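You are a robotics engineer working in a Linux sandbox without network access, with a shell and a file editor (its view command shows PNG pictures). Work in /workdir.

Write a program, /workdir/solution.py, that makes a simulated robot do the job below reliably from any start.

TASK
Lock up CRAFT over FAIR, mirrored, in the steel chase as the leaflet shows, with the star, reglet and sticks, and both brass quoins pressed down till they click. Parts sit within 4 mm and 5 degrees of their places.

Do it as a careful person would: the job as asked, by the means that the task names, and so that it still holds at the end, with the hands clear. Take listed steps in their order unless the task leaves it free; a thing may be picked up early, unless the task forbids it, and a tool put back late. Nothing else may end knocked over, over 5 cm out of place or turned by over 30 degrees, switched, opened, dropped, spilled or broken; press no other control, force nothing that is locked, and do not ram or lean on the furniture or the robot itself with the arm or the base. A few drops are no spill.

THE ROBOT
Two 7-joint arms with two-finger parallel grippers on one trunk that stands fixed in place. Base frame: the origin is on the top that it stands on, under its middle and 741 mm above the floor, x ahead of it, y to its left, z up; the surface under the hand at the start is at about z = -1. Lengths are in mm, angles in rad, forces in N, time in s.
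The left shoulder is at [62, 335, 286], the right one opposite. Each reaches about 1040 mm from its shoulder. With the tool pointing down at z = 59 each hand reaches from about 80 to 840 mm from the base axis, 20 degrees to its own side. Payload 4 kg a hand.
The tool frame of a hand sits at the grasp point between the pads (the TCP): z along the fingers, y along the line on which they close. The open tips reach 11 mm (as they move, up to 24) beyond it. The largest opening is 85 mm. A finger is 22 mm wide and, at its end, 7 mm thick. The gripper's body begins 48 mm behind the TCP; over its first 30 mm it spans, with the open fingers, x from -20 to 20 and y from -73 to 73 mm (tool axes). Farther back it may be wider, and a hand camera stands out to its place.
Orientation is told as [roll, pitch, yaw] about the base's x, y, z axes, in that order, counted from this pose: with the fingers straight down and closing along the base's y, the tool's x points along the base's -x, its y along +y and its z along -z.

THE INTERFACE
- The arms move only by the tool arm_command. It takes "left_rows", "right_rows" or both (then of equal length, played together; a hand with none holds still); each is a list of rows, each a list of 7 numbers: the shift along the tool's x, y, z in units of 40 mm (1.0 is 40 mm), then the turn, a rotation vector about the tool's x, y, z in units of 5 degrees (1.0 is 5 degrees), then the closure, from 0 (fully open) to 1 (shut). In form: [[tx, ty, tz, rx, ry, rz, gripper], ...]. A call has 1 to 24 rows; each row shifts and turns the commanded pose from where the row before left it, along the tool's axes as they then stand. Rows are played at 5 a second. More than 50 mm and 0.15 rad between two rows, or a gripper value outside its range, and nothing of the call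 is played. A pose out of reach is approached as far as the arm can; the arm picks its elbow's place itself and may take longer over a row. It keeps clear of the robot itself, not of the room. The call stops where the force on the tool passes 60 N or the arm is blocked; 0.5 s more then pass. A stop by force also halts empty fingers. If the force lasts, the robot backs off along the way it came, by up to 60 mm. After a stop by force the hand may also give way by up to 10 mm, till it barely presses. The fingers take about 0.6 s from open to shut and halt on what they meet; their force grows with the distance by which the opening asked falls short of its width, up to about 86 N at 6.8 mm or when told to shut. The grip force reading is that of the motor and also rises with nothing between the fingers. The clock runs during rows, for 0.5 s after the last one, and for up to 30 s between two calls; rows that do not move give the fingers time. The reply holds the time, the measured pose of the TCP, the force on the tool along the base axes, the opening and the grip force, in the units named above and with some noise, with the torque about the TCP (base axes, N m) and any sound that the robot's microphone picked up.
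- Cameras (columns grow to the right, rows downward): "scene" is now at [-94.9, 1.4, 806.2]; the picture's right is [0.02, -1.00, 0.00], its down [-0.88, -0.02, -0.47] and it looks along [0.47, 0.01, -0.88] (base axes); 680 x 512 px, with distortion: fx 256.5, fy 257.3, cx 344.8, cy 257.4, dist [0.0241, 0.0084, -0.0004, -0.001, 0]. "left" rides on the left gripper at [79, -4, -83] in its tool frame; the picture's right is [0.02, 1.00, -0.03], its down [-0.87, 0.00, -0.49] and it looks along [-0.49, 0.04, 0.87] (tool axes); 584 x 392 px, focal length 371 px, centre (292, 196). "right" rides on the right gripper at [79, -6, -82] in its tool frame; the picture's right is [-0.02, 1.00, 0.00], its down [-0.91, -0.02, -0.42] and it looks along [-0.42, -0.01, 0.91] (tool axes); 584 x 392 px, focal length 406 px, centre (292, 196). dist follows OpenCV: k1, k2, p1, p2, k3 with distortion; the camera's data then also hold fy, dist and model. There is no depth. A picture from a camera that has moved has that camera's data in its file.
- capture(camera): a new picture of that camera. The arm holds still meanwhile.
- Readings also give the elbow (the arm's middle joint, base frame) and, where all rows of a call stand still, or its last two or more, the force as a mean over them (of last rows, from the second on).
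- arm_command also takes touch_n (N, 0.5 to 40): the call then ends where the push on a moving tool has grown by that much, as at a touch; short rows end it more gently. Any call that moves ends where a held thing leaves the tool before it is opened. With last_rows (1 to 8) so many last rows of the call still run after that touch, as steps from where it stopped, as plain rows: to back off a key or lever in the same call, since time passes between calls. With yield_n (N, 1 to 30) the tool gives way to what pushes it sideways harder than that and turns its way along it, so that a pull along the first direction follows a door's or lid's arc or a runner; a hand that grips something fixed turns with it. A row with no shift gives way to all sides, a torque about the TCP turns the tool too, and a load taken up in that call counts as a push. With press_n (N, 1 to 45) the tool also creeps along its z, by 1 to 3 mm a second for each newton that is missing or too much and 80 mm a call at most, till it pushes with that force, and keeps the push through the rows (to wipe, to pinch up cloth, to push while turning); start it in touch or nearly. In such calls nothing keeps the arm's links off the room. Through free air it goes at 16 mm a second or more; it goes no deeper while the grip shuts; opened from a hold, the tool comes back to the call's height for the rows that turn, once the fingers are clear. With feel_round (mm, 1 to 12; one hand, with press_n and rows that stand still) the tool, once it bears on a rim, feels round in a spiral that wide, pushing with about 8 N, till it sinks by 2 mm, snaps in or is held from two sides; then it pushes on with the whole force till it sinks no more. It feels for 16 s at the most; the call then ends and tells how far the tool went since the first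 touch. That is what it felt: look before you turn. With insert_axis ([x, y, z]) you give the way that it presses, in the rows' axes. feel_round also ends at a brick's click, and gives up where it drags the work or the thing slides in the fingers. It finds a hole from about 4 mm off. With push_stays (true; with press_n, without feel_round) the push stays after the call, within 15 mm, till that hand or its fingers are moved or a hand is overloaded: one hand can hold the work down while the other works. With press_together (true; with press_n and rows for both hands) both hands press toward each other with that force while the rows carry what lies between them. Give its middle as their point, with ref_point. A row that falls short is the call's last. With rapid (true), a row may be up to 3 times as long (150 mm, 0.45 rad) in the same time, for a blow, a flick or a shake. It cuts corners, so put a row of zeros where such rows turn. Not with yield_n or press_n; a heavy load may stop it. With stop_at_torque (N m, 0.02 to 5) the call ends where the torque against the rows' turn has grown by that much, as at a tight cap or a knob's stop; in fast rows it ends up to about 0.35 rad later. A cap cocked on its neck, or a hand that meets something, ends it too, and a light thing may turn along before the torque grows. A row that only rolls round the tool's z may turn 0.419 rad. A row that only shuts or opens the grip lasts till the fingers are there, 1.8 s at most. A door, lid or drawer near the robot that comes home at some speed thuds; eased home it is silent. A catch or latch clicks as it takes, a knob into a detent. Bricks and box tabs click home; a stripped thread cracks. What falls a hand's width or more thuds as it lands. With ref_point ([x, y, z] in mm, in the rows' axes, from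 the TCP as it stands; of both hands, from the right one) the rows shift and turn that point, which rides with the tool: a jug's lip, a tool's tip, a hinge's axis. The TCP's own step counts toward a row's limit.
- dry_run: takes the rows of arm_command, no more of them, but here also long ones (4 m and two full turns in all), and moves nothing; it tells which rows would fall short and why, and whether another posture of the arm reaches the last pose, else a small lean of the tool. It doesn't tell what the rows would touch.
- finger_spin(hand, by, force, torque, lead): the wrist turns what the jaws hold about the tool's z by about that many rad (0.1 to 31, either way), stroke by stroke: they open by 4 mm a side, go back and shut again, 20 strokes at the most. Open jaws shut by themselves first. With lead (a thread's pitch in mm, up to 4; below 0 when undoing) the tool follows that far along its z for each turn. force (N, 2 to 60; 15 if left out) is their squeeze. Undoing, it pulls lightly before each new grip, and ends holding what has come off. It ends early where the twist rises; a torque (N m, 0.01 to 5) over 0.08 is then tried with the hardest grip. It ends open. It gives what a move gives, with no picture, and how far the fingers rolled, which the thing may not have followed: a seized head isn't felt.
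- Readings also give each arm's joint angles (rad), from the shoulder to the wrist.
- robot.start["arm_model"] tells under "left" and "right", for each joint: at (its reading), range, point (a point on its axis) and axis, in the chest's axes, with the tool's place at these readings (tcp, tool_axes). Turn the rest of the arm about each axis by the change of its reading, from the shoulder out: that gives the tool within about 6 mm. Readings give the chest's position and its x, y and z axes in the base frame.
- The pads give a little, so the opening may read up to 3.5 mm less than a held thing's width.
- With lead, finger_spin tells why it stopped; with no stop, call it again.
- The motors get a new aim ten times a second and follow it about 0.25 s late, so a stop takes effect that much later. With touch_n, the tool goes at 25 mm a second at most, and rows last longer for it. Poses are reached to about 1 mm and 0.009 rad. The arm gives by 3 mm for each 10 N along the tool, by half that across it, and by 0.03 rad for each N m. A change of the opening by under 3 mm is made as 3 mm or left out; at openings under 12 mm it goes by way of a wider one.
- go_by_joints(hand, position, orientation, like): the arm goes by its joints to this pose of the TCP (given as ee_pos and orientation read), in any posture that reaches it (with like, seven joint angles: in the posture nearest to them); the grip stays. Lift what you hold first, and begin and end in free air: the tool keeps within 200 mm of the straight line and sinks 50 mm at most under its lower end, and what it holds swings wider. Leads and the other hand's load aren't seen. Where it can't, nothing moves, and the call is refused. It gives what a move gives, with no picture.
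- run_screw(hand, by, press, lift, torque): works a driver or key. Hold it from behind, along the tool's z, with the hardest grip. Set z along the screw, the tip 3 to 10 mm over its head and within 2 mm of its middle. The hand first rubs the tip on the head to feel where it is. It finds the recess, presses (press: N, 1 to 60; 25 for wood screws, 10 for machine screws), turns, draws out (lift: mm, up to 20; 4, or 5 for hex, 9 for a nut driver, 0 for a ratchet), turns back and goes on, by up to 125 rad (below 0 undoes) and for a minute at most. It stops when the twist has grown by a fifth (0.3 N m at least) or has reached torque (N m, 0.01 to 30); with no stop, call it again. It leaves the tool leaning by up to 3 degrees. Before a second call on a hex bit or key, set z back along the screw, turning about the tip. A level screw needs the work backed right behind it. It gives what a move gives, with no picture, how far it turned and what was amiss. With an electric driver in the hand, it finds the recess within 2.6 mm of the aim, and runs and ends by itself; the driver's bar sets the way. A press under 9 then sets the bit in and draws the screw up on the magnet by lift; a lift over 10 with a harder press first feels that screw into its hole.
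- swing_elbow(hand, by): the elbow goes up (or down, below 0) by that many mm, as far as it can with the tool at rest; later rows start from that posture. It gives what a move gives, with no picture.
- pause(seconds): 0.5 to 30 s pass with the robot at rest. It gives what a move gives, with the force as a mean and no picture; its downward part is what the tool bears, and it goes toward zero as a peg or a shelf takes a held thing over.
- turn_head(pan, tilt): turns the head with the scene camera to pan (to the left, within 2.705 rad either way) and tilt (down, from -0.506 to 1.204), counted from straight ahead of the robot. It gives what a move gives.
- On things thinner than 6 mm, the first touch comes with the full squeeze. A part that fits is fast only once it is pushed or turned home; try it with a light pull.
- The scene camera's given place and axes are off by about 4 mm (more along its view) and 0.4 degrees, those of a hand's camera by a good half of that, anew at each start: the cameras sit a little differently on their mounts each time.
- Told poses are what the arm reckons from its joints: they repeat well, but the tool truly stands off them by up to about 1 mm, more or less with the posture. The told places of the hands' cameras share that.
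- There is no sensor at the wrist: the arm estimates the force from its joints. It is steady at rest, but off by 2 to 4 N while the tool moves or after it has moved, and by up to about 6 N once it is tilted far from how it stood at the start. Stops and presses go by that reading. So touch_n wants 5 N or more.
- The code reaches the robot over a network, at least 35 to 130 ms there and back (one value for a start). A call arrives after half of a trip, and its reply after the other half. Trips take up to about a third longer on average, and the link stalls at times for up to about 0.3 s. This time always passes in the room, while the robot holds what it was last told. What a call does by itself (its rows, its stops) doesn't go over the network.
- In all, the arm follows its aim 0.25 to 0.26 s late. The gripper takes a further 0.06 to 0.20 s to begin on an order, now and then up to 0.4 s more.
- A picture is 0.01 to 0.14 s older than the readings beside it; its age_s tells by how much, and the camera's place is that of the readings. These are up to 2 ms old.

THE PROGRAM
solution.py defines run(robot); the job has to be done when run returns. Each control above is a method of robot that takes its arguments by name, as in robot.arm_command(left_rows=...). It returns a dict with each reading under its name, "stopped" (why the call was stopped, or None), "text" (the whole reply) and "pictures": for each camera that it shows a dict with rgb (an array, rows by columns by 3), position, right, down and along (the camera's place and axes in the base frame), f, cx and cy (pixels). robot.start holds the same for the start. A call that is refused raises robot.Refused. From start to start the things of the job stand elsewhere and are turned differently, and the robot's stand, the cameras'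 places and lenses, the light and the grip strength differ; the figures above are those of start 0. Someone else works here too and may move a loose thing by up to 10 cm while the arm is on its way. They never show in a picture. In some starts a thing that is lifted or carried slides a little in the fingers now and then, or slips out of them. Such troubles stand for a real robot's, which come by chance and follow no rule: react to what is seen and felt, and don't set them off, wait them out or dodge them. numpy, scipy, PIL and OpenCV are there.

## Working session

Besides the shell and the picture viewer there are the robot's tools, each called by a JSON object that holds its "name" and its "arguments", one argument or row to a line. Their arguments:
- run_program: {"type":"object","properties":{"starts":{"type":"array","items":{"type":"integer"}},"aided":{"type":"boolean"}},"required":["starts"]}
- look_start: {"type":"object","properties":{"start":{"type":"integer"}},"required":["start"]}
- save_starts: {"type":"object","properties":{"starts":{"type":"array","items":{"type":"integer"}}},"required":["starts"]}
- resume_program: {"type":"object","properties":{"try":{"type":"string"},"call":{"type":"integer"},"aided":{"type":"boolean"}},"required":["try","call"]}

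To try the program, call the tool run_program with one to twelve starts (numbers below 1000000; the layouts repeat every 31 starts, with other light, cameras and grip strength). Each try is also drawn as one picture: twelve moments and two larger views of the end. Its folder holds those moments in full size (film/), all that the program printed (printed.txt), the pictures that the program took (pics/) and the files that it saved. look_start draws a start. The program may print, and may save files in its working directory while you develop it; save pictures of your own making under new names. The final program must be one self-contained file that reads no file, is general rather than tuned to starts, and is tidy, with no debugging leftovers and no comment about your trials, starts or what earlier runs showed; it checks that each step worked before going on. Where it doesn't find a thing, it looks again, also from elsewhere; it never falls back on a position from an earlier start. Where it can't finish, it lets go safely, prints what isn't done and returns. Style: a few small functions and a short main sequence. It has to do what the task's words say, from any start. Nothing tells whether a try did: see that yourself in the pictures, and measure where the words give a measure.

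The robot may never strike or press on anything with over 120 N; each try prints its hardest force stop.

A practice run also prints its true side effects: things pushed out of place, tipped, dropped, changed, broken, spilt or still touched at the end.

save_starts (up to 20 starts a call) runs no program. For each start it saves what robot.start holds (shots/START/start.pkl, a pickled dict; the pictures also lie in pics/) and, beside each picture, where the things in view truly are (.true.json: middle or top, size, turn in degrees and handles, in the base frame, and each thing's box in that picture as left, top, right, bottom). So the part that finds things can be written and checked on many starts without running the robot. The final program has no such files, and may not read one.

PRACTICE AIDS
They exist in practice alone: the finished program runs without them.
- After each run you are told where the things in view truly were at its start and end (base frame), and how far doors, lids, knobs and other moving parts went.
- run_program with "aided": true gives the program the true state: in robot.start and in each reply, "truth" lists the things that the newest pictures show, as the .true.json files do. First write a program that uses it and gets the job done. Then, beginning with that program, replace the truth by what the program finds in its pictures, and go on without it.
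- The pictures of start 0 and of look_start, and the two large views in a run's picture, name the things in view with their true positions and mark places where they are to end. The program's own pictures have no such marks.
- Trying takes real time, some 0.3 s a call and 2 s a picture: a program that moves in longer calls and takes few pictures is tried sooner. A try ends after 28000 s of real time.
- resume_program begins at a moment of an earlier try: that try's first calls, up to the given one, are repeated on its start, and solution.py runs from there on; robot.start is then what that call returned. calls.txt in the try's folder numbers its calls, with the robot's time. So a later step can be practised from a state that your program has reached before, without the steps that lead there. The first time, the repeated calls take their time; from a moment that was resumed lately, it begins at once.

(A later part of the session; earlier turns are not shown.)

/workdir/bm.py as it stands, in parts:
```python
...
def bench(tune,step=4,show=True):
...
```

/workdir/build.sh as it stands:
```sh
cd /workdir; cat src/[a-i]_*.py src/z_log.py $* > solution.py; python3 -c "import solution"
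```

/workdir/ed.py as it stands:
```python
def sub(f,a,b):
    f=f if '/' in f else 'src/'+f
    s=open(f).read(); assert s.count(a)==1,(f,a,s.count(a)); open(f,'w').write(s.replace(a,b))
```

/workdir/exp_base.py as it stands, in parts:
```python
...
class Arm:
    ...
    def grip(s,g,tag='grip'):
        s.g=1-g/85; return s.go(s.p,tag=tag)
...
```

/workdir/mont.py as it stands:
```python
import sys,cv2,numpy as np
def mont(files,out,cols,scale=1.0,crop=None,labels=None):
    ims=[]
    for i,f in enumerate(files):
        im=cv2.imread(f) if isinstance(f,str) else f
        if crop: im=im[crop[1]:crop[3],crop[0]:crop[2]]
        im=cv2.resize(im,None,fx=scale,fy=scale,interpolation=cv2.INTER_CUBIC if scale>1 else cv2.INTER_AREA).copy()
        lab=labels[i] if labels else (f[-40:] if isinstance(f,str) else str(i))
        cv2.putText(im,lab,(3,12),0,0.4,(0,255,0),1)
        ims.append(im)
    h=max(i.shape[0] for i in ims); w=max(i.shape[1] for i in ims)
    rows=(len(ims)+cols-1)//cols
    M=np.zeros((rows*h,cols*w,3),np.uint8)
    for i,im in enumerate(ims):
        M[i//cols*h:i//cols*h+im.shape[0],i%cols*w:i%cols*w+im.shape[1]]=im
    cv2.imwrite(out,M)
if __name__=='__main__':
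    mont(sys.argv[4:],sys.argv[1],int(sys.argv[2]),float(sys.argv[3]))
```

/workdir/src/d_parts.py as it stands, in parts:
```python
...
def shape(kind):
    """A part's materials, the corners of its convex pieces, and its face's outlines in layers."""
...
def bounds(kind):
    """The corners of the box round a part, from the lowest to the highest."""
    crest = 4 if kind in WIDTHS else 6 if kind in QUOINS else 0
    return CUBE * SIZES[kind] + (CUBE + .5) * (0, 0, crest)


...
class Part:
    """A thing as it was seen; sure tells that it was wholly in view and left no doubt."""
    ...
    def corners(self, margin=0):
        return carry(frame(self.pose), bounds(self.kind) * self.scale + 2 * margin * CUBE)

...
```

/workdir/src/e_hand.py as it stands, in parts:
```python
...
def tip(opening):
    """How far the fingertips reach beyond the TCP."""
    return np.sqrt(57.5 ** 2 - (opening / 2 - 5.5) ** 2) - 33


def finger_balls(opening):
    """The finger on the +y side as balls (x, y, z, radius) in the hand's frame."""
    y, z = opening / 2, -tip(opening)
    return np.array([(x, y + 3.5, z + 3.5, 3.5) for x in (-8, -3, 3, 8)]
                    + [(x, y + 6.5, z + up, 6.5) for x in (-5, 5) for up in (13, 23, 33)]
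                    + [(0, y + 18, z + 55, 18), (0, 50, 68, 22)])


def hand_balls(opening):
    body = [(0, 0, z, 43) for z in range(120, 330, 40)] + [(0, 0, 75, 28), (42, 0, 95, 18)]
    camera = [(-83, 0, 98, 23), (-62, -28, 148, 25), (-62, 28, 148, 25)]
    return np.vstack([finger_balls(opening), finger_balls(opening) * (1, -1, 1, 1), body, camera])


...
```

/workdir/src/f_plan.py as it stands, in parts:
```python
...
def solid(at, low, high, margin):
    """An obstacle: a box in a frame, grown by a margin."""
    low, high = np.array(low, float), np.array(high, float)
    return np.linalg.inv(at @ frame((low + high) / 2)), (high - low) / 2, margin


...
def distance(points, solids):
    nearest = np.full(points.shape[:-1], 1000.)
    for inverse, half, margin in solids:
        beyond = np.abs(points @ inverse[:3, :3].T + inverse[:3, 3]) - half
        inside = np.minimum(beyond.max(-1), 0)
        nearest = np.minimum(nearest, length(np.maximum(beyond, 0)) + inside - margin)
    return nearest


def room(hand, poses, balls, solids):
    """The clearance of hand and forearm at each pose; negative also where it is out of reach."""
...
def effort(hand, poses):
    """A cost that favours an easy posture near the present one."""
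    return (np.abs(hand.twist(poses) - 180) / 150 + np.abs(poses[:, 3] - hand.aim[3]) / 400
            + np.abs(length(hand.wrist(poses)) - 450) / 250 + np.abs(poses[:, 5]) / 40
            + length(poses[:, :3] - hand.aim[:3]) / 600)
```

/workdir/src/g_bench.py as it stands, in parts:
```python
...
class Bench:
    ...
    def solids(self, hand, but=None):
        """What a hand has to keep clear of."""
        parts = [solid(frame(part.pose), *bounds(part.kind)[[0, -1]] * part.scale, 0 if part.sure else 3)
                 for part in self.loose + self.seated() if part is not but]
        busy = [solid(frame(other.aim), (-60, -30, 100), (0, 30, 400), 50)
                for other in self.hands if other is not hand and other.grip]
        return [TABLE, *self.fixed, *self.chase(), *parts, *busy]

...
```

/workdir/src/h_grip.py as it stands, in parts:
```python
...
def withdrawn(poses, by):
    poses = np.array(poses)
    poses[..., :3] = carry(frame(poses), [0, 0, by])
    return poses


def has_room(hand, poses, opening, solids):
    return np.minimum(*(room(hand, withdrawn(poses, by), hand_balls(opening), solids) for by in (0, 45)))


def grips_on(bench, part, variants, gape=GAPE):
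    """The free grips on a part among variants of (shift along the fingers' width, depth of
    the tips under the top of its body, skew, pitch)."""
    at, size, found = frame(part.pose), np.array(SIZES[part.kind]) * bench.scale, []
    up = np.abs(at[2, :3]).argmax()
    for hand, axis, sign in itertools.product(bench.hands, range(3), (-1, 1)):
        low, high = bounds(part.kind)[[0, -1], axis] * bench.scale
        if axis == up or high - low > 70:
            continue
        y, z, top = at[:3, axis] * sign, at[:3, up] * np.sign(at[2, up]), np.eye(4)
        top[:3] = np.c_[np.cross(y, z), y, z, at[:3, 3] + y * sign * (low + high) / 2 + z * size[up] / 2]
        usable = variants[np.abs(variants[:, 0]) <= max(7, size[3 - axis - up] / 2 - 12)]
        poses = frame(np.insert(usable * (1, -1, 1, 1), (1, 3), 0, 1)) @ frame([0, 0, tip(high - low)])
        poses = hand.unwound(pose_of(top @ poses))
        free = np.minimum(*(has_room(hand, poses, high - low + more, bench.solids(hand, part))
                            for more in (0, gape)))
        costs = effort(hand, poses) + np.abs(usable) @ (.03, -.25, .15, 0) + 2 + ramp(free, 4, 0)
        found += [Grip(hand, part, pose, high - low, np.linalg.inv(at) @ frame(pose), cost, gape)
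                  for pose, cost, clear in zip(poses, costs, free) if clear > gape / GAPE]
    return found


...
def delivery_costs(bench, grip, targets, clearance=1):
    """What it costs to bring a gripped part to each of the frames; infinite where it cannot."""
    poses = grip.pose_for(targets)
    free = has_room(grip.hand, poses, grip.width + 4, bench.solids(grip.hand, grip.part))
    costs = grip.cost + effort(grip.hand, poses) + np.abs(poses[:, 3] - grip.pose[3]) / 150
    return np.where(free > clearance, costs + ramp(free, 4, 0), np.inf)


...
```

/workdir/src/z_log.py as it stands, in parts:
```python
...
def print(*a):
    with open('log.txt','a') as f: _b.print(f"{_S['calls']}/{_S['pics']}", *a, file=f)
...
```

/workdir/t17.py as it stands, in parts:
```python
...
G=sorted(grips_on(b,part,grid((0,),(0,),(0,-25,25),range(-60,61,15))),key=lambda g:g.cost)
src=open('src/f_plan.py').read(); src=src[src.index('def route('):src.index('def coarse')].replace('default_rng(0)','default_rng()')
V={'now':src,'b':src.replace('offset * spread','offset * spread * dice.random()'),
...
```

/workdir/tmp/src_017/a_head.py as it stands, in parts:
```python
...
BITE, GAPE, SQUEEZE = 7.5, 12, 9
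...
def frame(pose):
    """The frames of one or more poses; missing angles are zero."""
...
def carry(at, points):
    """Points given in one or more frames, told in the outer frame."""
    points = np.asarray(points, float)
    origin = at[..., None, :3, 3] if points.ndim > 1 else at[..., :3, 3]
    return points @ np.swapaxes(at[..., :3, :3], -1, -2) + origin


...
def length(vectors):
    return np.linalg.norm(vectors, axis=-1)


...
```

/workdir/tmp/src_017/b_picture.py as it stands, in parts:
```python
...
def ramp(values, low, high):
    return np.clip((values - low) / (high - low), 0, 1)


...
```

View /tmp/m.png

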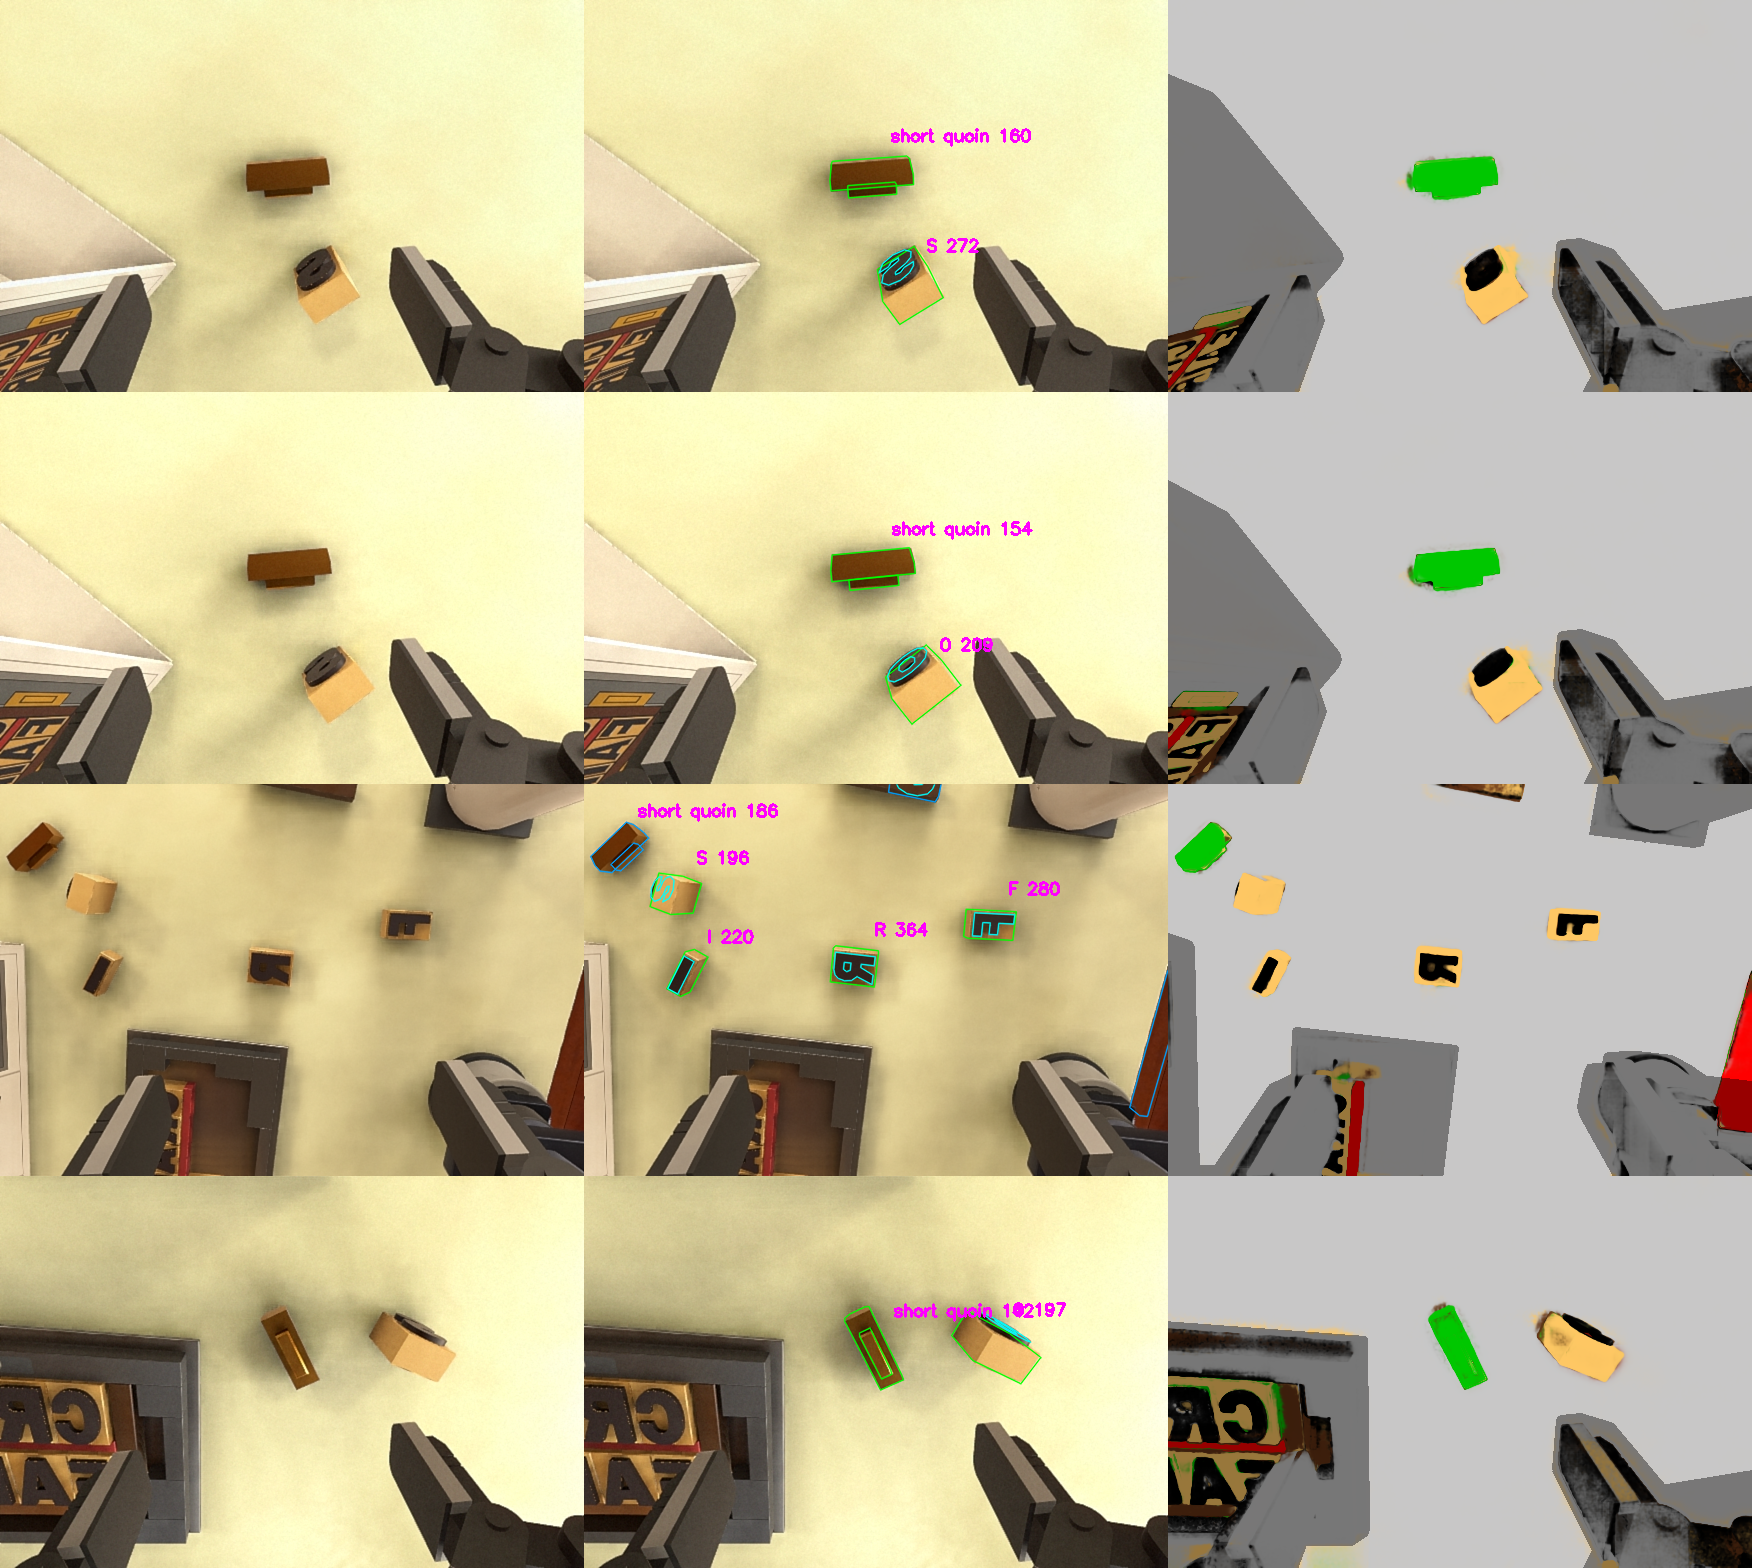

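```bash
cd /workdir && python3 - <<'E'
from rl import *
for S,poses in ((Part('S',np.array([430,-178,22,74,90,0.]),1.09),([483,-205,23,135,0,45],[483,-205,25,135,0,45])),(Part('S',np.array([426,-180,22,78,90,0.]),1.09),([485,-206,25,136,0,45],[410,-110,23,120,0,-45]))):
  for pose in poses:
    H=frame(pose); c=carry(np.linalg.inv(H),S.corners()); print(pose,'\n',c[S.corners()[:,2]>20].round(1).tolist())
    B=hand_balls(65); so=[solid(frame(S.pose),*bounds('S')[[0,-1]]*S.scale,0)]
    for by in (0,15,30,45):
        d=distance(carry(H@frame([0,0,by]),B[:,:3]),so)-B[:,3]; print('  ',by,d.min().round(1),B[d.argmin()])
E
python3 -c "
from PIL import Image
import glob
f=sorted(glob.glob('/workdir/runs/018_start256/film/*'))
print(f, Image.open(f[0]).size)
im=Image.open('/workdir/start0/pics/000_scene.png'); print(im.size)
im.crop((260,60,600,260)).resize((1700,1000),Image.LANCZOS).save('/tmp/m.png')"
```

```text
[483, -205, 23, 135, 0, 45] 
 [[25.9, 37.1, 55.3], [11.1, 25.5, 40.5], [36.8, 9.2, 66.2], [22.0, -2.5, 51.4]]
   0 4.2 [ 0.  0. 75. 28.]
   15 9.0 [ 0.   50.5  37.23 18.  ]
   30 8.0 [ 5.   39.   15.23  6.5 ]
   45 8.1 [ 5.   39.   -4.77  6.5 ]
[483, -205, 25, 135, 0, 45] 
 [[27.3, 37.1, 53.9], [12.5, 25.5, 39.1], [38.2, 9.2, 64.8], [23.4, -2.5, 50.0]]
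   0 6.2 [ 0.  0. 75. 28.]
   15 10.2 [ 0.   50.5  37.23 18.  ]
   30 9.1 [ 5.   39.   15.23  6.5 ]
   45 8.8 [ 5.   39.   -4.77  6.5 ]
[485, -206, 25, 136, 0, 45] 
 [[29.4, 41.0, 56.0], [15.0, 28.3, 41.6], [41.4, 13.9, 67.9], [27.0, 1.2, 53.6]]
   0 6.5 [ 0.  0. 75. 28.]
   15 9.3 [ 0.   50.5  37.23 18.  ]
   30 8.5 [ 5.   39.   15.23  6.5 ]
   45 8.2 [ 5.   39.   -4.77  6.5 ]
[410, -110, 23, 120, 0, -45] 
 [[-37.6, 39.1, 67.0], [-48.9, 21.3, 78.3], [-20.8, 17.7, 50.2], [-32.1, -0.1, 61.5]]
   0 5.7 [ 0.  0. 75. 28.]
   15 14.9 [ 0.  0. 75. 28.]
   30 19.4 [ 0.   50.5  37.23 18.  ]
   45 19.3 [-5.   39.    5.23  6.5 ]
['/workdir/runs/018_start256/film/00_0s.png', '/workdir/runs/018_start256/film/01_59s.png', '/workdir/runs/018_start256/film/02_139s.png', '/workdir/runs/018_start256/film/03_228s.png', '/workdir/runs/018_start256/film/04_391s.png', '/workdir/runs/018_start256/film/05_614s.png', '/workdir/runs/018_start256/film/06_1014s.png', '/workdir/runs/018_start256/film/07_1253s.png', '/workdir/runs/018_start256/film/08_1571s.png', '/workdir/runs/018_start256/film/09_1936s.png', '/workdir/runs/018_start256/film/10_2521s.png', '/workdir/runs/018_start256/film/11_2976s.png'] (640, 400)
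(680, 512)
```

View /workdir/runs/018_start256/film.png

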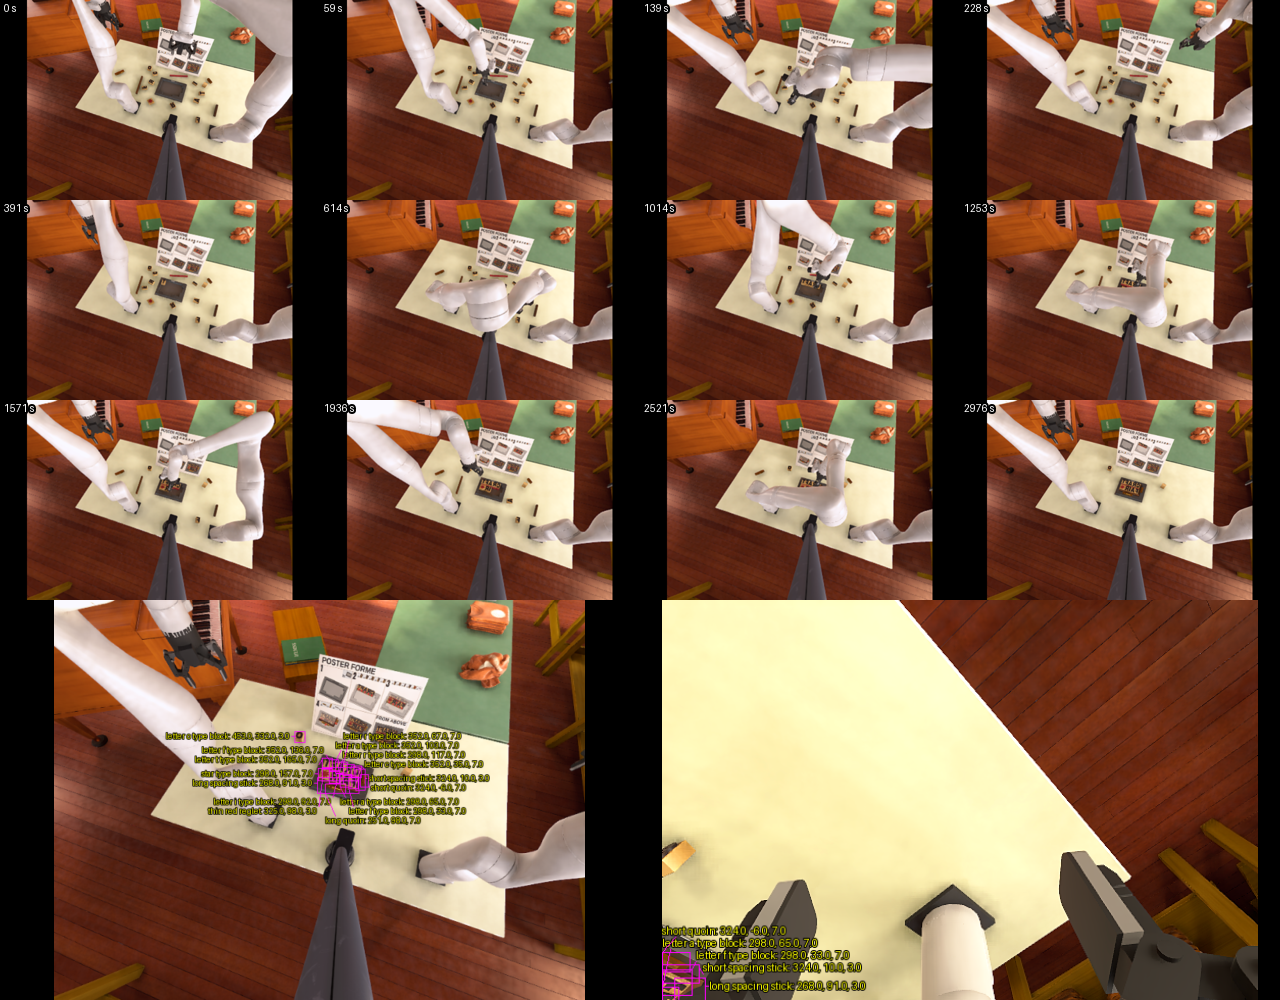

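```bash
cd /workdir && python3 - <<'E'
from ed import sub
sub('e_hand.py','''                    + [(0, y + 18, z + 55, 18), (0, 50, 68, 22)])''','''                    + [(x, *link, 10) for x in (-11, 11) for link in links]
                    + [(0, y + 18, z + 55, 18), (0, 50, 68, 22)])''')
sub('e_hand.py','''    y, z = opening / 2, -tip(opening)
    return''','''    y, z = opening / 2, -tip(opening)
    links = np.linspace((y + 7, z + 48), (13, 80), 5)
    return''')
sub('h_grip.py','''def has_room(hand, poses, opening, solids):
    return np.minimum(*(room(hand, withdrawn(poses, by), hand_balls(opening), solids) for by in (0, 45)))
''','''def crowding(hand, poses, opening, solids, clearance):
    """A cost for coming close to things on the way to each pose; infinite where it is too close."""
    def free(solids, backs):
        return np.min([room(hand, withdrawn(poses, by), hand_balls(opening), solids) for by in backs], 0)

    below, around = free(solids[:1], [0]), free(solids[1:], [0, 20, 45])
    return np.where(np.minimum(below, around) > clearance, ramp(below, 4, 0) + 2 * ramp(around, 14, 0), np.inf)
''')
sub('h_grip.py','''        free = np.minimum(*(has_room(hand, poses, high - low + more, bench.solids(hand, part))
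                            for more in (0, gape)))
        costs = effort(hand, poses) + np.abs(usable) @ (.03, -.25, .15, 0) + 2 + ramp(free, 4, 0)
''','''        tight = np.maximum(*(crowding(hand, poses, high - low + more, bench.solids(hand, part), gape / GAPE)
                             for more in (0, gape)))
        costs = effort(hand, poses) + np.abs(usable) @ (.03, -.25, .15, 0) + 2 + tight
''')
sub('h_grip.py','''for pose, cost, clear in zip(poses, costs, free) if clear > gape / GAPE]''','''for pose, cost in zip(poses, costs) if cost < np.inf]''')
sub('h_grip.py','''    free = has_room(grip.hand, poses, grip.width + 4, bench.solids(grip.hand, grip.part))
    costs = grip.cost + effort(grip.hand, poses) + np.abs(poses[:, 3] - grip.pose[3]) / 150
    return np.where(free > clearance, costs + ramp(free, 4, 0), np.inf)
''','''    return (grip.cost + effort(grip.hand, poses) + np.abs(poses[:, 3] - grip.pose[3]) / 150
            + crowding(grip.hand, poses, grip.width + 6, bench.solids(grip.hand, grip.part), clearance))
''')
sub('f_plan.py','''    for inverse, half, margin in solids:
        beyond = np.abs(points @ inverse[:3, :3].T + inverse[:3, 3]) - half
        inside = np.minimum(beyond.max(-1), 0)
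        nearest = np.minimum(nearest, length(np.maximum(beyond, 0)) + inside - margin)
    return nearest
''','''    for inverse, half, margin in solids:
        beyond = np.abs(inverse[:3, :3] @ columns + inverse[:3, 3:]) - half[:, None]
        outside = np.sqrt((np.maximum(beyond, 0) ** 2).sum(0))
        nearest = np.minimum(nearest, outside + np.minimum(beyond.max(0), 0) - margin)
    return nearest.reshape(points.shape[:-1])
''')
sub('f_plan.py','''    nearest = np.full(points.shape[:-1], 1000.)
''','''    """How far each point is from the nearest obstacle."""
    columns, nearest = points.reshape(-1, 3).T, np.inf
''')
E
sh build.sh && time python3 off.py
```

```text
0 5s F:(25), A:(25), short quoin:r, long quoin:Hr
1 8s short quoin:rr, long quoin:(40)Hr
2 14s T:(39)r, A:r, F:r, short quoin:r, long quoin:Hr
3 7s R:(39)r, short quoin:r, long quoin:Hr
4 11s reglet:r, R:(26)r, short quoin:rr, long quoin:(40)Hr
5 8s R:r, I:(26), short quoin:r, long quoin:Hr
6 8s R:(38)r, long stick:r, short quoin:r, long quoin:(42)Hr
7 8s T:(25), A:(25), R:(45)r, A:(25), short stick:(37), short quoin:(25)r, long quoin:Hr
8 5s A:?, long stick:x, short quoin:r, long quoin:Hr
9 10s R:(43)r(23), F:(43)r, short quoin:r, long quoin:Hr
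10 7s short quoin:rr, long quoin:Hr
11 10s R:(39)r, reglet:(26)r, R:?, short quoin:r, long quoin:Hr
12 15s star:(36)r, I:(26)r(26), short quoin:rrr, long quoin:(36)Hr
13 10s star:(37)r, R:(39)r, short quoin:r, long quoin:Hr
14 5s R:(25), R:(25), A:x, short quoin:r, long quoin:Hr
15 8s R:(46)r, short quoin:(46)r, long quoin:(24)Hr
16 10s F:r, C:x(43)r, F:?, short quoin:(43)r(23), long quoin:Hr
17 5s reglet:x, short stick:?, short quoin:r, long quoin:Hr
18 14s R:(44)r, reglet:r, R:r, short stick:(24)r, short quoin:r
19 11s A:r, A:r, short quoin:r, long quoin:Hr
20 11s F:r, I:r, short quoin:r, long quoin:Hr
21 7s A:(23)r, short quoin:r, long quoin:(39)Hr
22 5s short stick:(38)r, short quoin:r(23), long quoin:Hr
23 11s F:r, I:(38)r, A:?, short quoin:r, long quoin:Hr
24 9s T:r, short quoin:r, long quoin:Hr
25 13s R:(39)r, F:(37), short quoin:rrr, long quoin:Hr
26 5s I:x(41), short quoin:r, long quoin:Hr
27 10s reglet:(26), R:(26)r, F:?, short stick:(25), short quoin:rr, long quoin:Hr
28 7s R:(40)r, short quoin:r, long quoin:Hr
29 8s short stick:(24)r, short quoin:r(24), long quoin:rHr
30 8s A:(37)r, short stick:(25), short quoin:r, long quoin:Hr
real	2m19.185s
user	4m32.159s
sys	0m0.345s
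```

{"name": "run_program", "arguments": {
  "starts": [221,254,260,264,273,276,257,271]
}}

```text
start 221: the program ran to its end; ended at 1329 s after 771 calls; force stops 0; side effects: none; picture: runs/019_start221/film.png
truly, at the start (base frame, mm): letter c type block middle [701.0, -9.0, 5.0], turned -49.0 degrees; letter r type block middle [982.0, -43.0, 5.0], turned 88.0 degrees; letter a type block middle [84.0, -167.0, 5.0], turned 116.0 degrees; letter f type block middle [717.0, -257.0, 5.0], turned -141.0 degrees; letter t type block middle [159.0, -154.0, 5.0], turned -136.0 degrees; letter f type block middle [304.0, 139.0, 5.0], turned 176.0 degrees; letter a type block middle [198.0, 217.0, 5.0], turned 3.0 degrees; letter i type block middle [709.0, 41.0, 5.0], turned 103.0 degrees; letter r type block middle [364.0, 136.0, 5.0], turned 139.0 degrees; star type block middle [219.0, -15.0, 5.0], turned 73.0 degrees; thin red reglet middle [792.0, -236.0, 2.0], turned 86.0 degrees; short spacing stick middle [149.0, 72.0, 2.0], turned 35.0 degrees; long spacing stick middle [519.0, -184.0, 2.0], turned 3.0 degrees; short quoin middle [892.0, -69.0, 2.0], turned -81.0 degrees; long quoin middle [779.0, 98.0, 2.0], turned 29.0 degrees; poster leaflet middle [456.0, -334.0, 125.0], turned 172.0 degrees
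truly, at the end (base frame, mm): letter c type block middle [474.0, -86.0, 9.0], turned 172.0 degrees; letter r type block middle [554.0, -48.0, 9.0], turned 172.0 degrees; letter a type block middle [508.0, -42.0, 9.0], turned 172.0 degrees; letter f type block middle [564.0, -98.0, 9.0], turned 172.0 degrees; letter t type block middle [590.0, -102.0, 9.0], turned 172.0 degrees; letter f type block middle [479.0, -37.0, 9.0], turned 172.0 degrees; letter a type block middle [535.0, -94.0, 9.0], turned 172.0 degrees; letter i type block middle [532.0, -45.0, 9.0], turned 172.0 degrees; letter r type block middle [503.0, -90.0, 9.0], turned 172.0 degrees; star type block middle [590.0, -53.0, 9.0], turned -8.0 degrees; thin red reglet middle [534.0, -70.0, 6.0], turned -8.0 degrees; short spacing stick middle [456.0, -58.0, 6.0], turned 83.0 degrees; long spacing stick middle [534.0, -18.0, 6.0], turned -8.0 degrees; short quoin middle [442.0, -56.0, 9.0], turned 173.0 degrees; long quoin middle [543.0, -4.0, 9.0], turned -8.0 degrees; poster leaflet middle [456.0, -334.0, 125.0], turned 172.0 degrees

start 254: the program ran to its end; ended at 1221 s after 727 calls; force stops 0; side effects: none; picture: runs/019_start254/film.png
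truly, at the start (base frame, mm): letter c type block middle [212.0, -35.0, 3.0], turned 86.0 degrees; letter r type block middle [148.0, -236.0, 3.0], turned 141.0 degrees; letter a type block middle [669.0, 13.0, 3.0], turned 179.0 degrees; letter f type block middle [257.0, 30.0, 3.0], turned 111.0 degrees; letter t type block middle [350.0, 147.0, 3.0], turned 109.0 degrees; letter f type block middle [646.0, 236.0, 3.0], turned -41.0 degrees; letter a type block middle [302.0, -146.0, 3.0], turned -176.0 degrees; letter i type block middle [228.0, 108.0, 3.0], turned -42.0 degrees; letter r type block middle [627.0, -42.0, 3.0], turned -169.0 degrees; star type block middle [738.0, 205.0, 3.0], turned 69.0 degrees; thin red reglet middle [587.0, -131.0, -1.0], turned -180.0 degrees; short spacing stick middle [155.0, 84.0, -1.0], turned -84.0 degrees; long spacing stick middle [898.0, 50.0, -1.0], turned 92.0 degrees; short quoin middle [782.0, 17.0, -1.0], turned 34.0 degrees; long quoin middle [808.0, -130.0, -1.0], turned -9.0 degrees; poster leaflet middle [484.0, -291.0, 116.0], turned -179.0 degrees
truly, at the end (base frame, mm): letter c type block middle [426.0, -37.0, 7.0], turned -179.0 degrees; letter r type block middle [502.0, 15.0, 7.0], turned -178.0 degrees; letter a type block middle [490.0, -36.0, 7.0], turned -179.0 degrees; letter f type block middle [424.0, 13.0, 7.0], turned -179.0 degrees; letter t type block middle [547.0, -35.0, 7.0], turned -179.0 degrees; letter f type block middle [520.0, -35.0, 7.0], turned -179.0 degrees; letter a type block middle [454.0, 13.0, 7.0], turned -179.0 degrees; letter i type block middle [478.0, 14.0, 7.0], turned 2.0 degrees; letter r type block middle [457.0, -37.0, 7.0], turned -179.0 degrees; star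 type block middle [538.0, 16.0, 7.0], turned 92.0 degrees; thin red reglet middle [485.0, -11.0, 3.0], turned -179.0 degrees; short spacing stick middle [403.0, -12.0, 3.0], turned -90.0 degrees; long spacing stick middle [475.0, 42.0, 3.0], turned 2.0 degrees; short quoin middle [388.0, -12.0, 6.0], turned 2.0 degrees; long quoin middle [483.0, 57.0, 6.0], turned -179.0 degrees; poster leaflet middle [484.0, -291.0, 116.0], turned -179.0 degrees

start 260: the program ran to its end; ended at 1246 s after 643 calls; force stops 0; side effects: none; picture: runs/019_start260/film.png
truly, at the start (base frame, mm): letter c type block middle [422.0, 114.0, 6.0], turned -94.0 degrees; letter r type block middle [254.0, 296.0, 6.0], turned 45.0 degrees; letter a type block middle [335.0, 289.0, 6.0], turned -140.0 degrees; letter f type block middle [305.0, 162.0, 6.0], turned 94.0 degrees; letter t type block middle [361.0, -261.0, 6.0], turned 14.0 degrees; letter f type block middle [360.0, -404.0, 6.0], turned -94.0 degrees; letter a type block middle [294.0, -234.0, 6.0], turned 160.0 degrees; letter i type block middle [73.0, -65.0, 6.0], turned 167.0 degrees; letter r type block middle [462.0, -411.0, 6.0], turned 73.0 degrees; star type block middle [161.0, -319.0, 6.0], turned 176.0 degrees; thin red reglet middle [384.0, -34.0, 2.0], turned -96.0 degrees; short spacing stick middle [474.0, 196.0, 2.0], turned -1.0 degrees; long spacing stick middle [314.0, 450.0, 2.0], turned -161.0 degrees; short quoin middle [109.0, -184.0, 2.0], turned 76.0 degrees; long quoin middle [209.0, -382.0, 2.0], turned 11.0 degrees; poster leaflet middle [546.0, -80.0, 134.0], turned -97.0 degrees
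truly, at the end (base frame, mm): letter c type block middle [280.0, -116.0, 10.0], turned -97.0 degrees; letter r type block middle [284.0, -85.0, 10.0], turned -97.0 degrees; letter a type block middle [232.0, -81.0, 10.0], turned -97.0 degrees; letter f type block middle [292.0, -21.0, 10.0], turned -97.0 degrees; letter t type block middle [295.0, 6.0, 10.0], turned -97.0 degrees; letter f type block middle [229.0, -112.0, 10.0], turned -97.0 degrees; letter a type block middle [288.0, -52.0, 10.0], turned -97.0 degrees; letter i type block middle [235.0, -56.0, 10.0], turned 83.0 degrees; letter r type block middle [238.0, -33.0, 10.0], turned -97.0 degrees; star type block middle [243.0, 5.0, 10.0], turned 173.0 degrees; thin red reglet middle [262.0, -53.0, 6.0], turned -97.0 degrees; short spacing stick middle [252.0, -137.0, 6.0], turned -7.0 degrees; long spacing stick middle [314.0, 450.0, 2.0], turned -161.0 degrees; short quoin middle [109.0, -184.0, 2.0], turned 76.0 degrees; long quoin middle [209.0, -382.0, 2.0], turned 11.0 degrees; letter s type block middle [343.0, -298.0, 11.0], turned 175.0 degrees

start 264: the program ran to its end; ended at 1022 s after 475 calls; force stops 0; side effects: none; picture: runs/019_start264/film.png
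truly, at the start (base frame, mm): letter c type block middle [57.0, 248.0, 4.0], turned -91.0 degrees; letter r type block middle [357.0, -216.0, 4.0], turned 85.0 degrees; letter a type block middle [114.0, -58.0, 4.0], turned 96.0 degrees; letter t type block middle [232.0, -263.0, 4.0], turned 55.0 degrees; letter f type block middle [291.0, -397.0, 4.0], turned -147.0 degrees; letter a type block middle [196.0, 134.0, 4.0], turned -3.0 degrees; letter i type block middle [456.0, -274.0, 4.0], turned 7.0 degrees; letter r type block middle [433.0, 312.0, 4.0], turned -134.0 degrees; star type block middle [139.0, 26.0, 4.0], turned -12.0 degrees; thin red reglet middle [282.0, 305.0, 0.0], turned -170.0 degrees; short spacing stick middle [355.0, -335.0, 0.0], turned -158.0 degrees; long spacing stick middle [373.0, -26.0, 0.0], turned -82.0 degrees; short quoin middle [148.0, -267.0, 0.0], turned -166.0 degrees; long quoin middle [321.0, 162.0, 0.0], turned 74.0 degrees; poster leaflet middle [526.0, 39.0, 121.0], turned -89.0 degrees; steel chase middle [268.0, -28.0, 2.0], turned -86.0 degrees
truly, at the end (base frame, mm): letter c type block middle [57.0, 251.0, 4.0], turned -84.0 degrees; letter r type block middle [305.0, -40.0, 8.0], turned -86.0 degrees; letter a type block middle [114.0, -58.0, 4.0], turned 96.0 degrees; letter t type block middle [299.0, 44.0, 8.0], turned -86.0 degrees; letter f type block middle [301.0, 19.0, 7.0], turned -86.0 degrees; letter a type block middle [302.0, -9.0, 7.0], turned -86.0 degrees; letter i type block middle [456.0, -274.0, 4.0], turned 7.0 degrees; letter r type block middle [433.0, 312.0, 4.0], turned -134.0 degrees; star type block middle [139.0, 26.0, 4.0], turned -12.0 degrees; thin red reglet middle [282.0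, 305.0, 0.0], turned -170.0 degrees; short spacing stick middle [355.0, -335.0, 0.0], turned -158.0 degrees; long spacing stick middle [373.0, -26.0, 0.0], turned -82.0 degrees; short quoin middle [148.0, -267.0, 0.0], turned -166.0 degrees; long quoin middle [321.0, 162.0, 0.0], turned 74.0 degrees; letter s type block middle [364.0, -266.0, 4.0], turned -94.0 degrees; letter o type block middle [379.0, 240.0, 4.0], turned -135.0 degrees

start 273: the program ran to its end; ended at 963 s after 606 calls; force stops 0; side effects: none; picture: runs/019_start273/film.png
truly, at the start (base frame, mm): letter c type block middle [336.0, 211.0, 11.0], turned -30.0 degrees; letter r type block middle [244.0, 378.0, 11.0], turned -140.0 degrees; letter a type block middle [452.0, -304.0, 11.0], turned 111.0 degrees; letter f type block middle [442.0, 213.0, 11.0], turned -24.0 degrees; letter t type block middle [135.0, 132.0, 11.0], turned -118.0 degrees; letter f type block middle [108.0, 219.0, 11.0], turned 125.0 degrees; letter a type block middle [233.0, -155.0, 11.0], turned 3.0 degrees; letter i type block middle [335.0, -131.0, 11.0], turned 158.0 degrees; letter r type block middle [187.0, -299.0, 11.0], turned 148.0 degrees; star type block middle [84.0, -84.0, 11.0], turned -36.0 degrees; thin red reglet middle [419.0, -17.0, 8.0], turned 87.0 degrees; short spacing stick middle [388.0, 413.0, 8.0], turned -148.0 degrees; long spacing stick middle [374.0, 348.0, 8.0], turned -7.0 degrees; short quoin middle [156.0, -81.0, 8.0], turned 66.0 degrees; long quoin middle [487.0, -396.0, 8.0], turned -26.0 degrees; letter o type block middle [488.0, 274.0, 18.0], turned 85.0 degrees
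truly, at the end (base frame, mm): letter c type block middle [344.0, -19.0, 15.0], turned -96.0 degrees; letter r type block middle [347.0, 10.0, 15.0], turned -96.0 degrees; letter a type block middle [299.0, 13.0, 15.0], turned -96.0 degrees; letter f type block middle [354.0, 70.0, 15.0], turned -96.0 degrees; letter t type block middle [357.0, 96.0, 15.0], turned -96.0 degrees; letter f type block middle [296.0, -16.0, 15.0], turned -96.0 degrees; letter a type block middle [351.0, 42.0, 15.0], turned -96.0 degrees; letter i type block middle [302.0, 37.0, 15.0], turned 84.0 degrees; letter r type block middle [304.0, 59.0, 15.0], turned -96.0 degrees; star type block middle [308.0, 95.0, 15.0], turned 84.0 degrees; thin red reglet middle [326.0, 40.0, 11.0], turned 84.0 degrees; short spacing stick middle [317.0, -38.0, 11.0], turned 174.0 degrees; long spacing stick middle [274.0, 39.0, 11.0], turned -96.0 degrees; short quoin middle [315.0, -53.0, 14.0], turned 84.0 degrees; long quoin middle [261.0, 47.0, 14.0], turned 84.0 degrees; letter s type block middle [339.0, -248.0, 15.0], turned 130.0 degrees

start 276: the program ran to its end; ended at 1476 s after 852 calls; force stops 0; side effects: none; picture: runs/019_start276/film.png
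truly, at the start (base frame, mm): letter c type block middle [542.0, -213.0, 7.0], turned -5.0 degrees; letter r type block middle [139.0, 271.0, 7.0], turned -170.0 degrees; letter a type block middle [407.0, 188.0, 7.0], turned -38.0 degrees; letter f type block middle [206.0, 158.0, 7.0], turned 146.0 degrees; letter t type block middle [98.0, -160.0, 7.0], turned 63.0 degrees; letter f type block middle [328.0, -111.0, 7.0], turned -86.0 degrees; letter a type block middle [245.0, -202.0, 7.0], turned 58.0 degrees; letter i type block middle [407.0, 402.0, 7.0], turned -65.0 degrees; letter r type block middle [450.0, -283.0, 7.0], turned 169.0 degrees; star type block middle [371.0, 467.0, 7.0], turned 76.0 degrees; thin red reglet middle [269.0, 338.0, 4.0], turned -8.0 degrees; short spacing stick middle [283.0, 263.0, 4.0], turned -54.0 degrees; long spacing stick middle [446.0, 15.0, 4.0], turned -79.0 degrees; short quoin middle [326.0, -380.0, 4.0], turned 174.0 degrees; long quoin middle [441.0, -363.0, 4.0], turned 21.0 degrees; letter s type block middle [413.0, -169.0, 8.0], turned -70.0 degrees
truly, at the end (base frame, mm): letter c type block middle [372.0, -11.0, 11.0], turned -88.0 degrees; letter r type block middle [321.0, 62.0, 11.0], turned -88.0 degrees; letter a type block middle [370.0, 51.0, 11.0], turned -88.0 degrees; letter f type block middle [369.0, 80.0, 11.0], turned -88.0 degrees; letter t type block middle [369.0, 106.0, 11.0], turned -88.0 degrees; letter f type block middle [324.0, -14.0, 11.0], turned -88.0 degrees; letter a type block middle [323.0, 16.0, 11.0], turned -88.0 degrees; letter i type block middle [322.0, 39.0, 11.0], turned 92.0 degrees; letter r type block middle [371.0, 19.0, 11.0], turned -88.0 degrees; star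 type block middle [320.0, 98.0, 11.0], turned 2.0 degrees; thin red reglet middle [346.0, 46.0, 8.0], turned 92.0 degrees; short spacing stick middle [348.0, -33.0, 8.0], turned 2.0 degrees; long spacing stick middle [295.0, 36.0, 8.0], turned -88.0 degrees; short quoin middle [348.0, -48.0, 11.0], turned 92.0 degrees; long quoin middle [280.0, 44.0, 11.0], turned -88.0 degrees; letter o type block middle [373.0, 262.0, 8.0], turned -126.0 degrees

start 257: the program ran to its end; ended at 1190 s after 696 calls; force stops 0; side effects: none; picture: runs/019_start257/film.png
truly, at the start (base frame, mm): letter c type block middle [368.0, 189.0, 9.0], turned -52.0 degrees; letter r type block middle [322.0, 142.0, 9.0], turned 104.0 degrees; letter a type block middle [141.0, -118.0, 9.0], turned -69.0 degrees; letter f type block middle [253.0, -346.0, 9.0], turned -61.0 degrees; letter t type block middle [331.0, 345.0, 9.0], turned -81.0 degrees; letter f type block middle [209.0, 389.0, 9.0], turned 54.0 degrees; letter a type block middle [265.0, -205.0, 9.0], turned -82.0 degrees; letter i type block middle [462.0, -166.0, 9.0], turned 151.0 degrees; letter r type block middle [144.0, -360.0, 9.0], turned -119.0 degrees; star type block middle [458.0, 136.0, 9.0], turned 122.0 degrees; thin red reglet middle [227.0, 236.0, 5.0], turned -126.0 degrees; short spacing stick middle [189.0, -209.0, 5.0], turned -73.0 degrees; long spacing stick middle [470.0, -27.0, 5.0], turned 74.0 degrees; short quoin middle [510.0, -354.0, 5.0], turned -28.0 degrees; long quoin middle [447.0, 427.0, 5.0], turned -157.0 degrees; letter s type block middle [370.0, -254.0, 20.0], turned -65.0 degrees
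truly, at the end (base frame, mm): letter c type block middle [366.0, -69.0, 13.0], turned -94.0 degrees; letter r type block middle [368.0, -40.0, 13.0], turned -94.0 degrees; letter a type block middle [320.0, -38.0, 13.0], turned -94.0 degrees; letter f type block middle [318.0, -67.0, 13.0], turned -94.0 degrees; letter t type block middle [374.0, 46.0, 13.0], turned -94.0 degrees; letter f type block middle [372.0, 21.0, 13.0], turned -94.0 degrees; letter a type block middle [370.0, -8.0, 13.0], turned -94.0 degrees; letter i type block middle [321.0, -15.0, 13.0], turned -94.0 degrees; letter r type block middle [323.0, 8.0, 13.0], turned -94.0 degrees; star type block middle [326.0, 43.0, 13.0], turned 176.0 degrees; thin red reglet middle [346.0, -11.0, 9.0], turned -94.0 degrees; short spacing stick middle [340.0, -89.0, 9.0], turned -6.0 degrees; long spacing stick middle [295.0, -14.0, 9.0], turned 85.0 degrees; short quoin middle [338.0, -103.0, 12.0], turned -94.0 degrees; long quoin middle [281.0, -6.0, 12.0], turned 85.0 degrees; letter s type block middle [370.0, -254.0, 20.0], turned -65.0 degrees

start 271: the program ran to its end; ended at 2911 s after 1361 calls; force stops 0; side effects: none; picture: runs/019_start271/film.png
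truly, at the start (base frame, mm): letter c type block middle [88.0, -117.0, 3.0], turned 151.0 degrees; letter r type block middle [116.0, 109.0, 3.0], turned 2.0 degrees; letter f type block middle [310.0, -290.0, 3.0], turned -86.0 degrees; letter t type block middle [306.0, 196.0, 3.0], turned -43.0 degrees; letter f type block middle [483.0, -111.0, 3.0], turned -3.0 degrees; letter a type block middle [248.0, 303.0, 3.0], turned -105.0 degrees; letter i type block middle [146.0, 340.0, 3.0], turned 55.0 degrees; letter r type block middle [418.0, -275.0, 3.0], turned 172.0 degrees; star type block middle [405.0, -365.0, 3.0], turned 151.0 degrees; thin red reglet middle [419.0, 72.0, 0.0], turned -81.0 degrees; short spacing stick middle [458.0, 393.0, 0.0], turned -175.0 degrees; long spacing stick middle [316.0, 339.0, 0.0], turned -6.0 degrees; short quoin middle [323.0, -147.0, 0.0], turned -171.0 degrees; long quoin middle [227.0, -170.0, 0.0], turned 159.0 degrees; poster leaflet middle [568.0, 116.0, 115.0], turned -94.0 degrees; letter o type block middle [429.0, 262.0, 14.0], turned -107.0 degrees
truly, at the end (base frame, mm): letter c type block middle [307.0, -20.0, 7.0], turned -97.0 degrees; letter r type block middle [310.0, 9.0, 7.0], turned -97.0 degrees; letter a type block middle [262.0, 12.0, 7.0], turned -97.0 degrees; letter f type block middle [317.0, 69.0, 7.0], turned -97.0 degrees; letter t type block middle [320.0, 94.0, 7.0], turned -97.0 degrees; letter f type block middle [483.0, -111.0, 3.0], turned -3.0 degrees; letter a type block middle [314.0, 41.0, 7.0], turned -97.0 degrees; letter i type block middle [265.0, 36.0, 7.0], turned 83.0 degrees; letter r type block middle [266.0, 59.0, 7.0], turned -97.0 degrees; star type block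 middle [271.0, 93.0, 7.0], turned 173.0 degrees; thin red reglet middle [289.0, 39.0, 4.0], turned -97.0 degrees; short spacing stick middle [458.0, 393.0, 0.0], turned -175.0 degrees; long spacing stick middle [316.0, 339.0, 0.0], turned -6.0 degrees; short quoin middle [323.0, -147.0, 0.0], turned -171.0 degrees; long quoin middle [227.0, -170.0, 0.0], turned 159.0 degrees; letter o type block middle [429.0, 262.0, 14.0], turned -107.0 degrees
```

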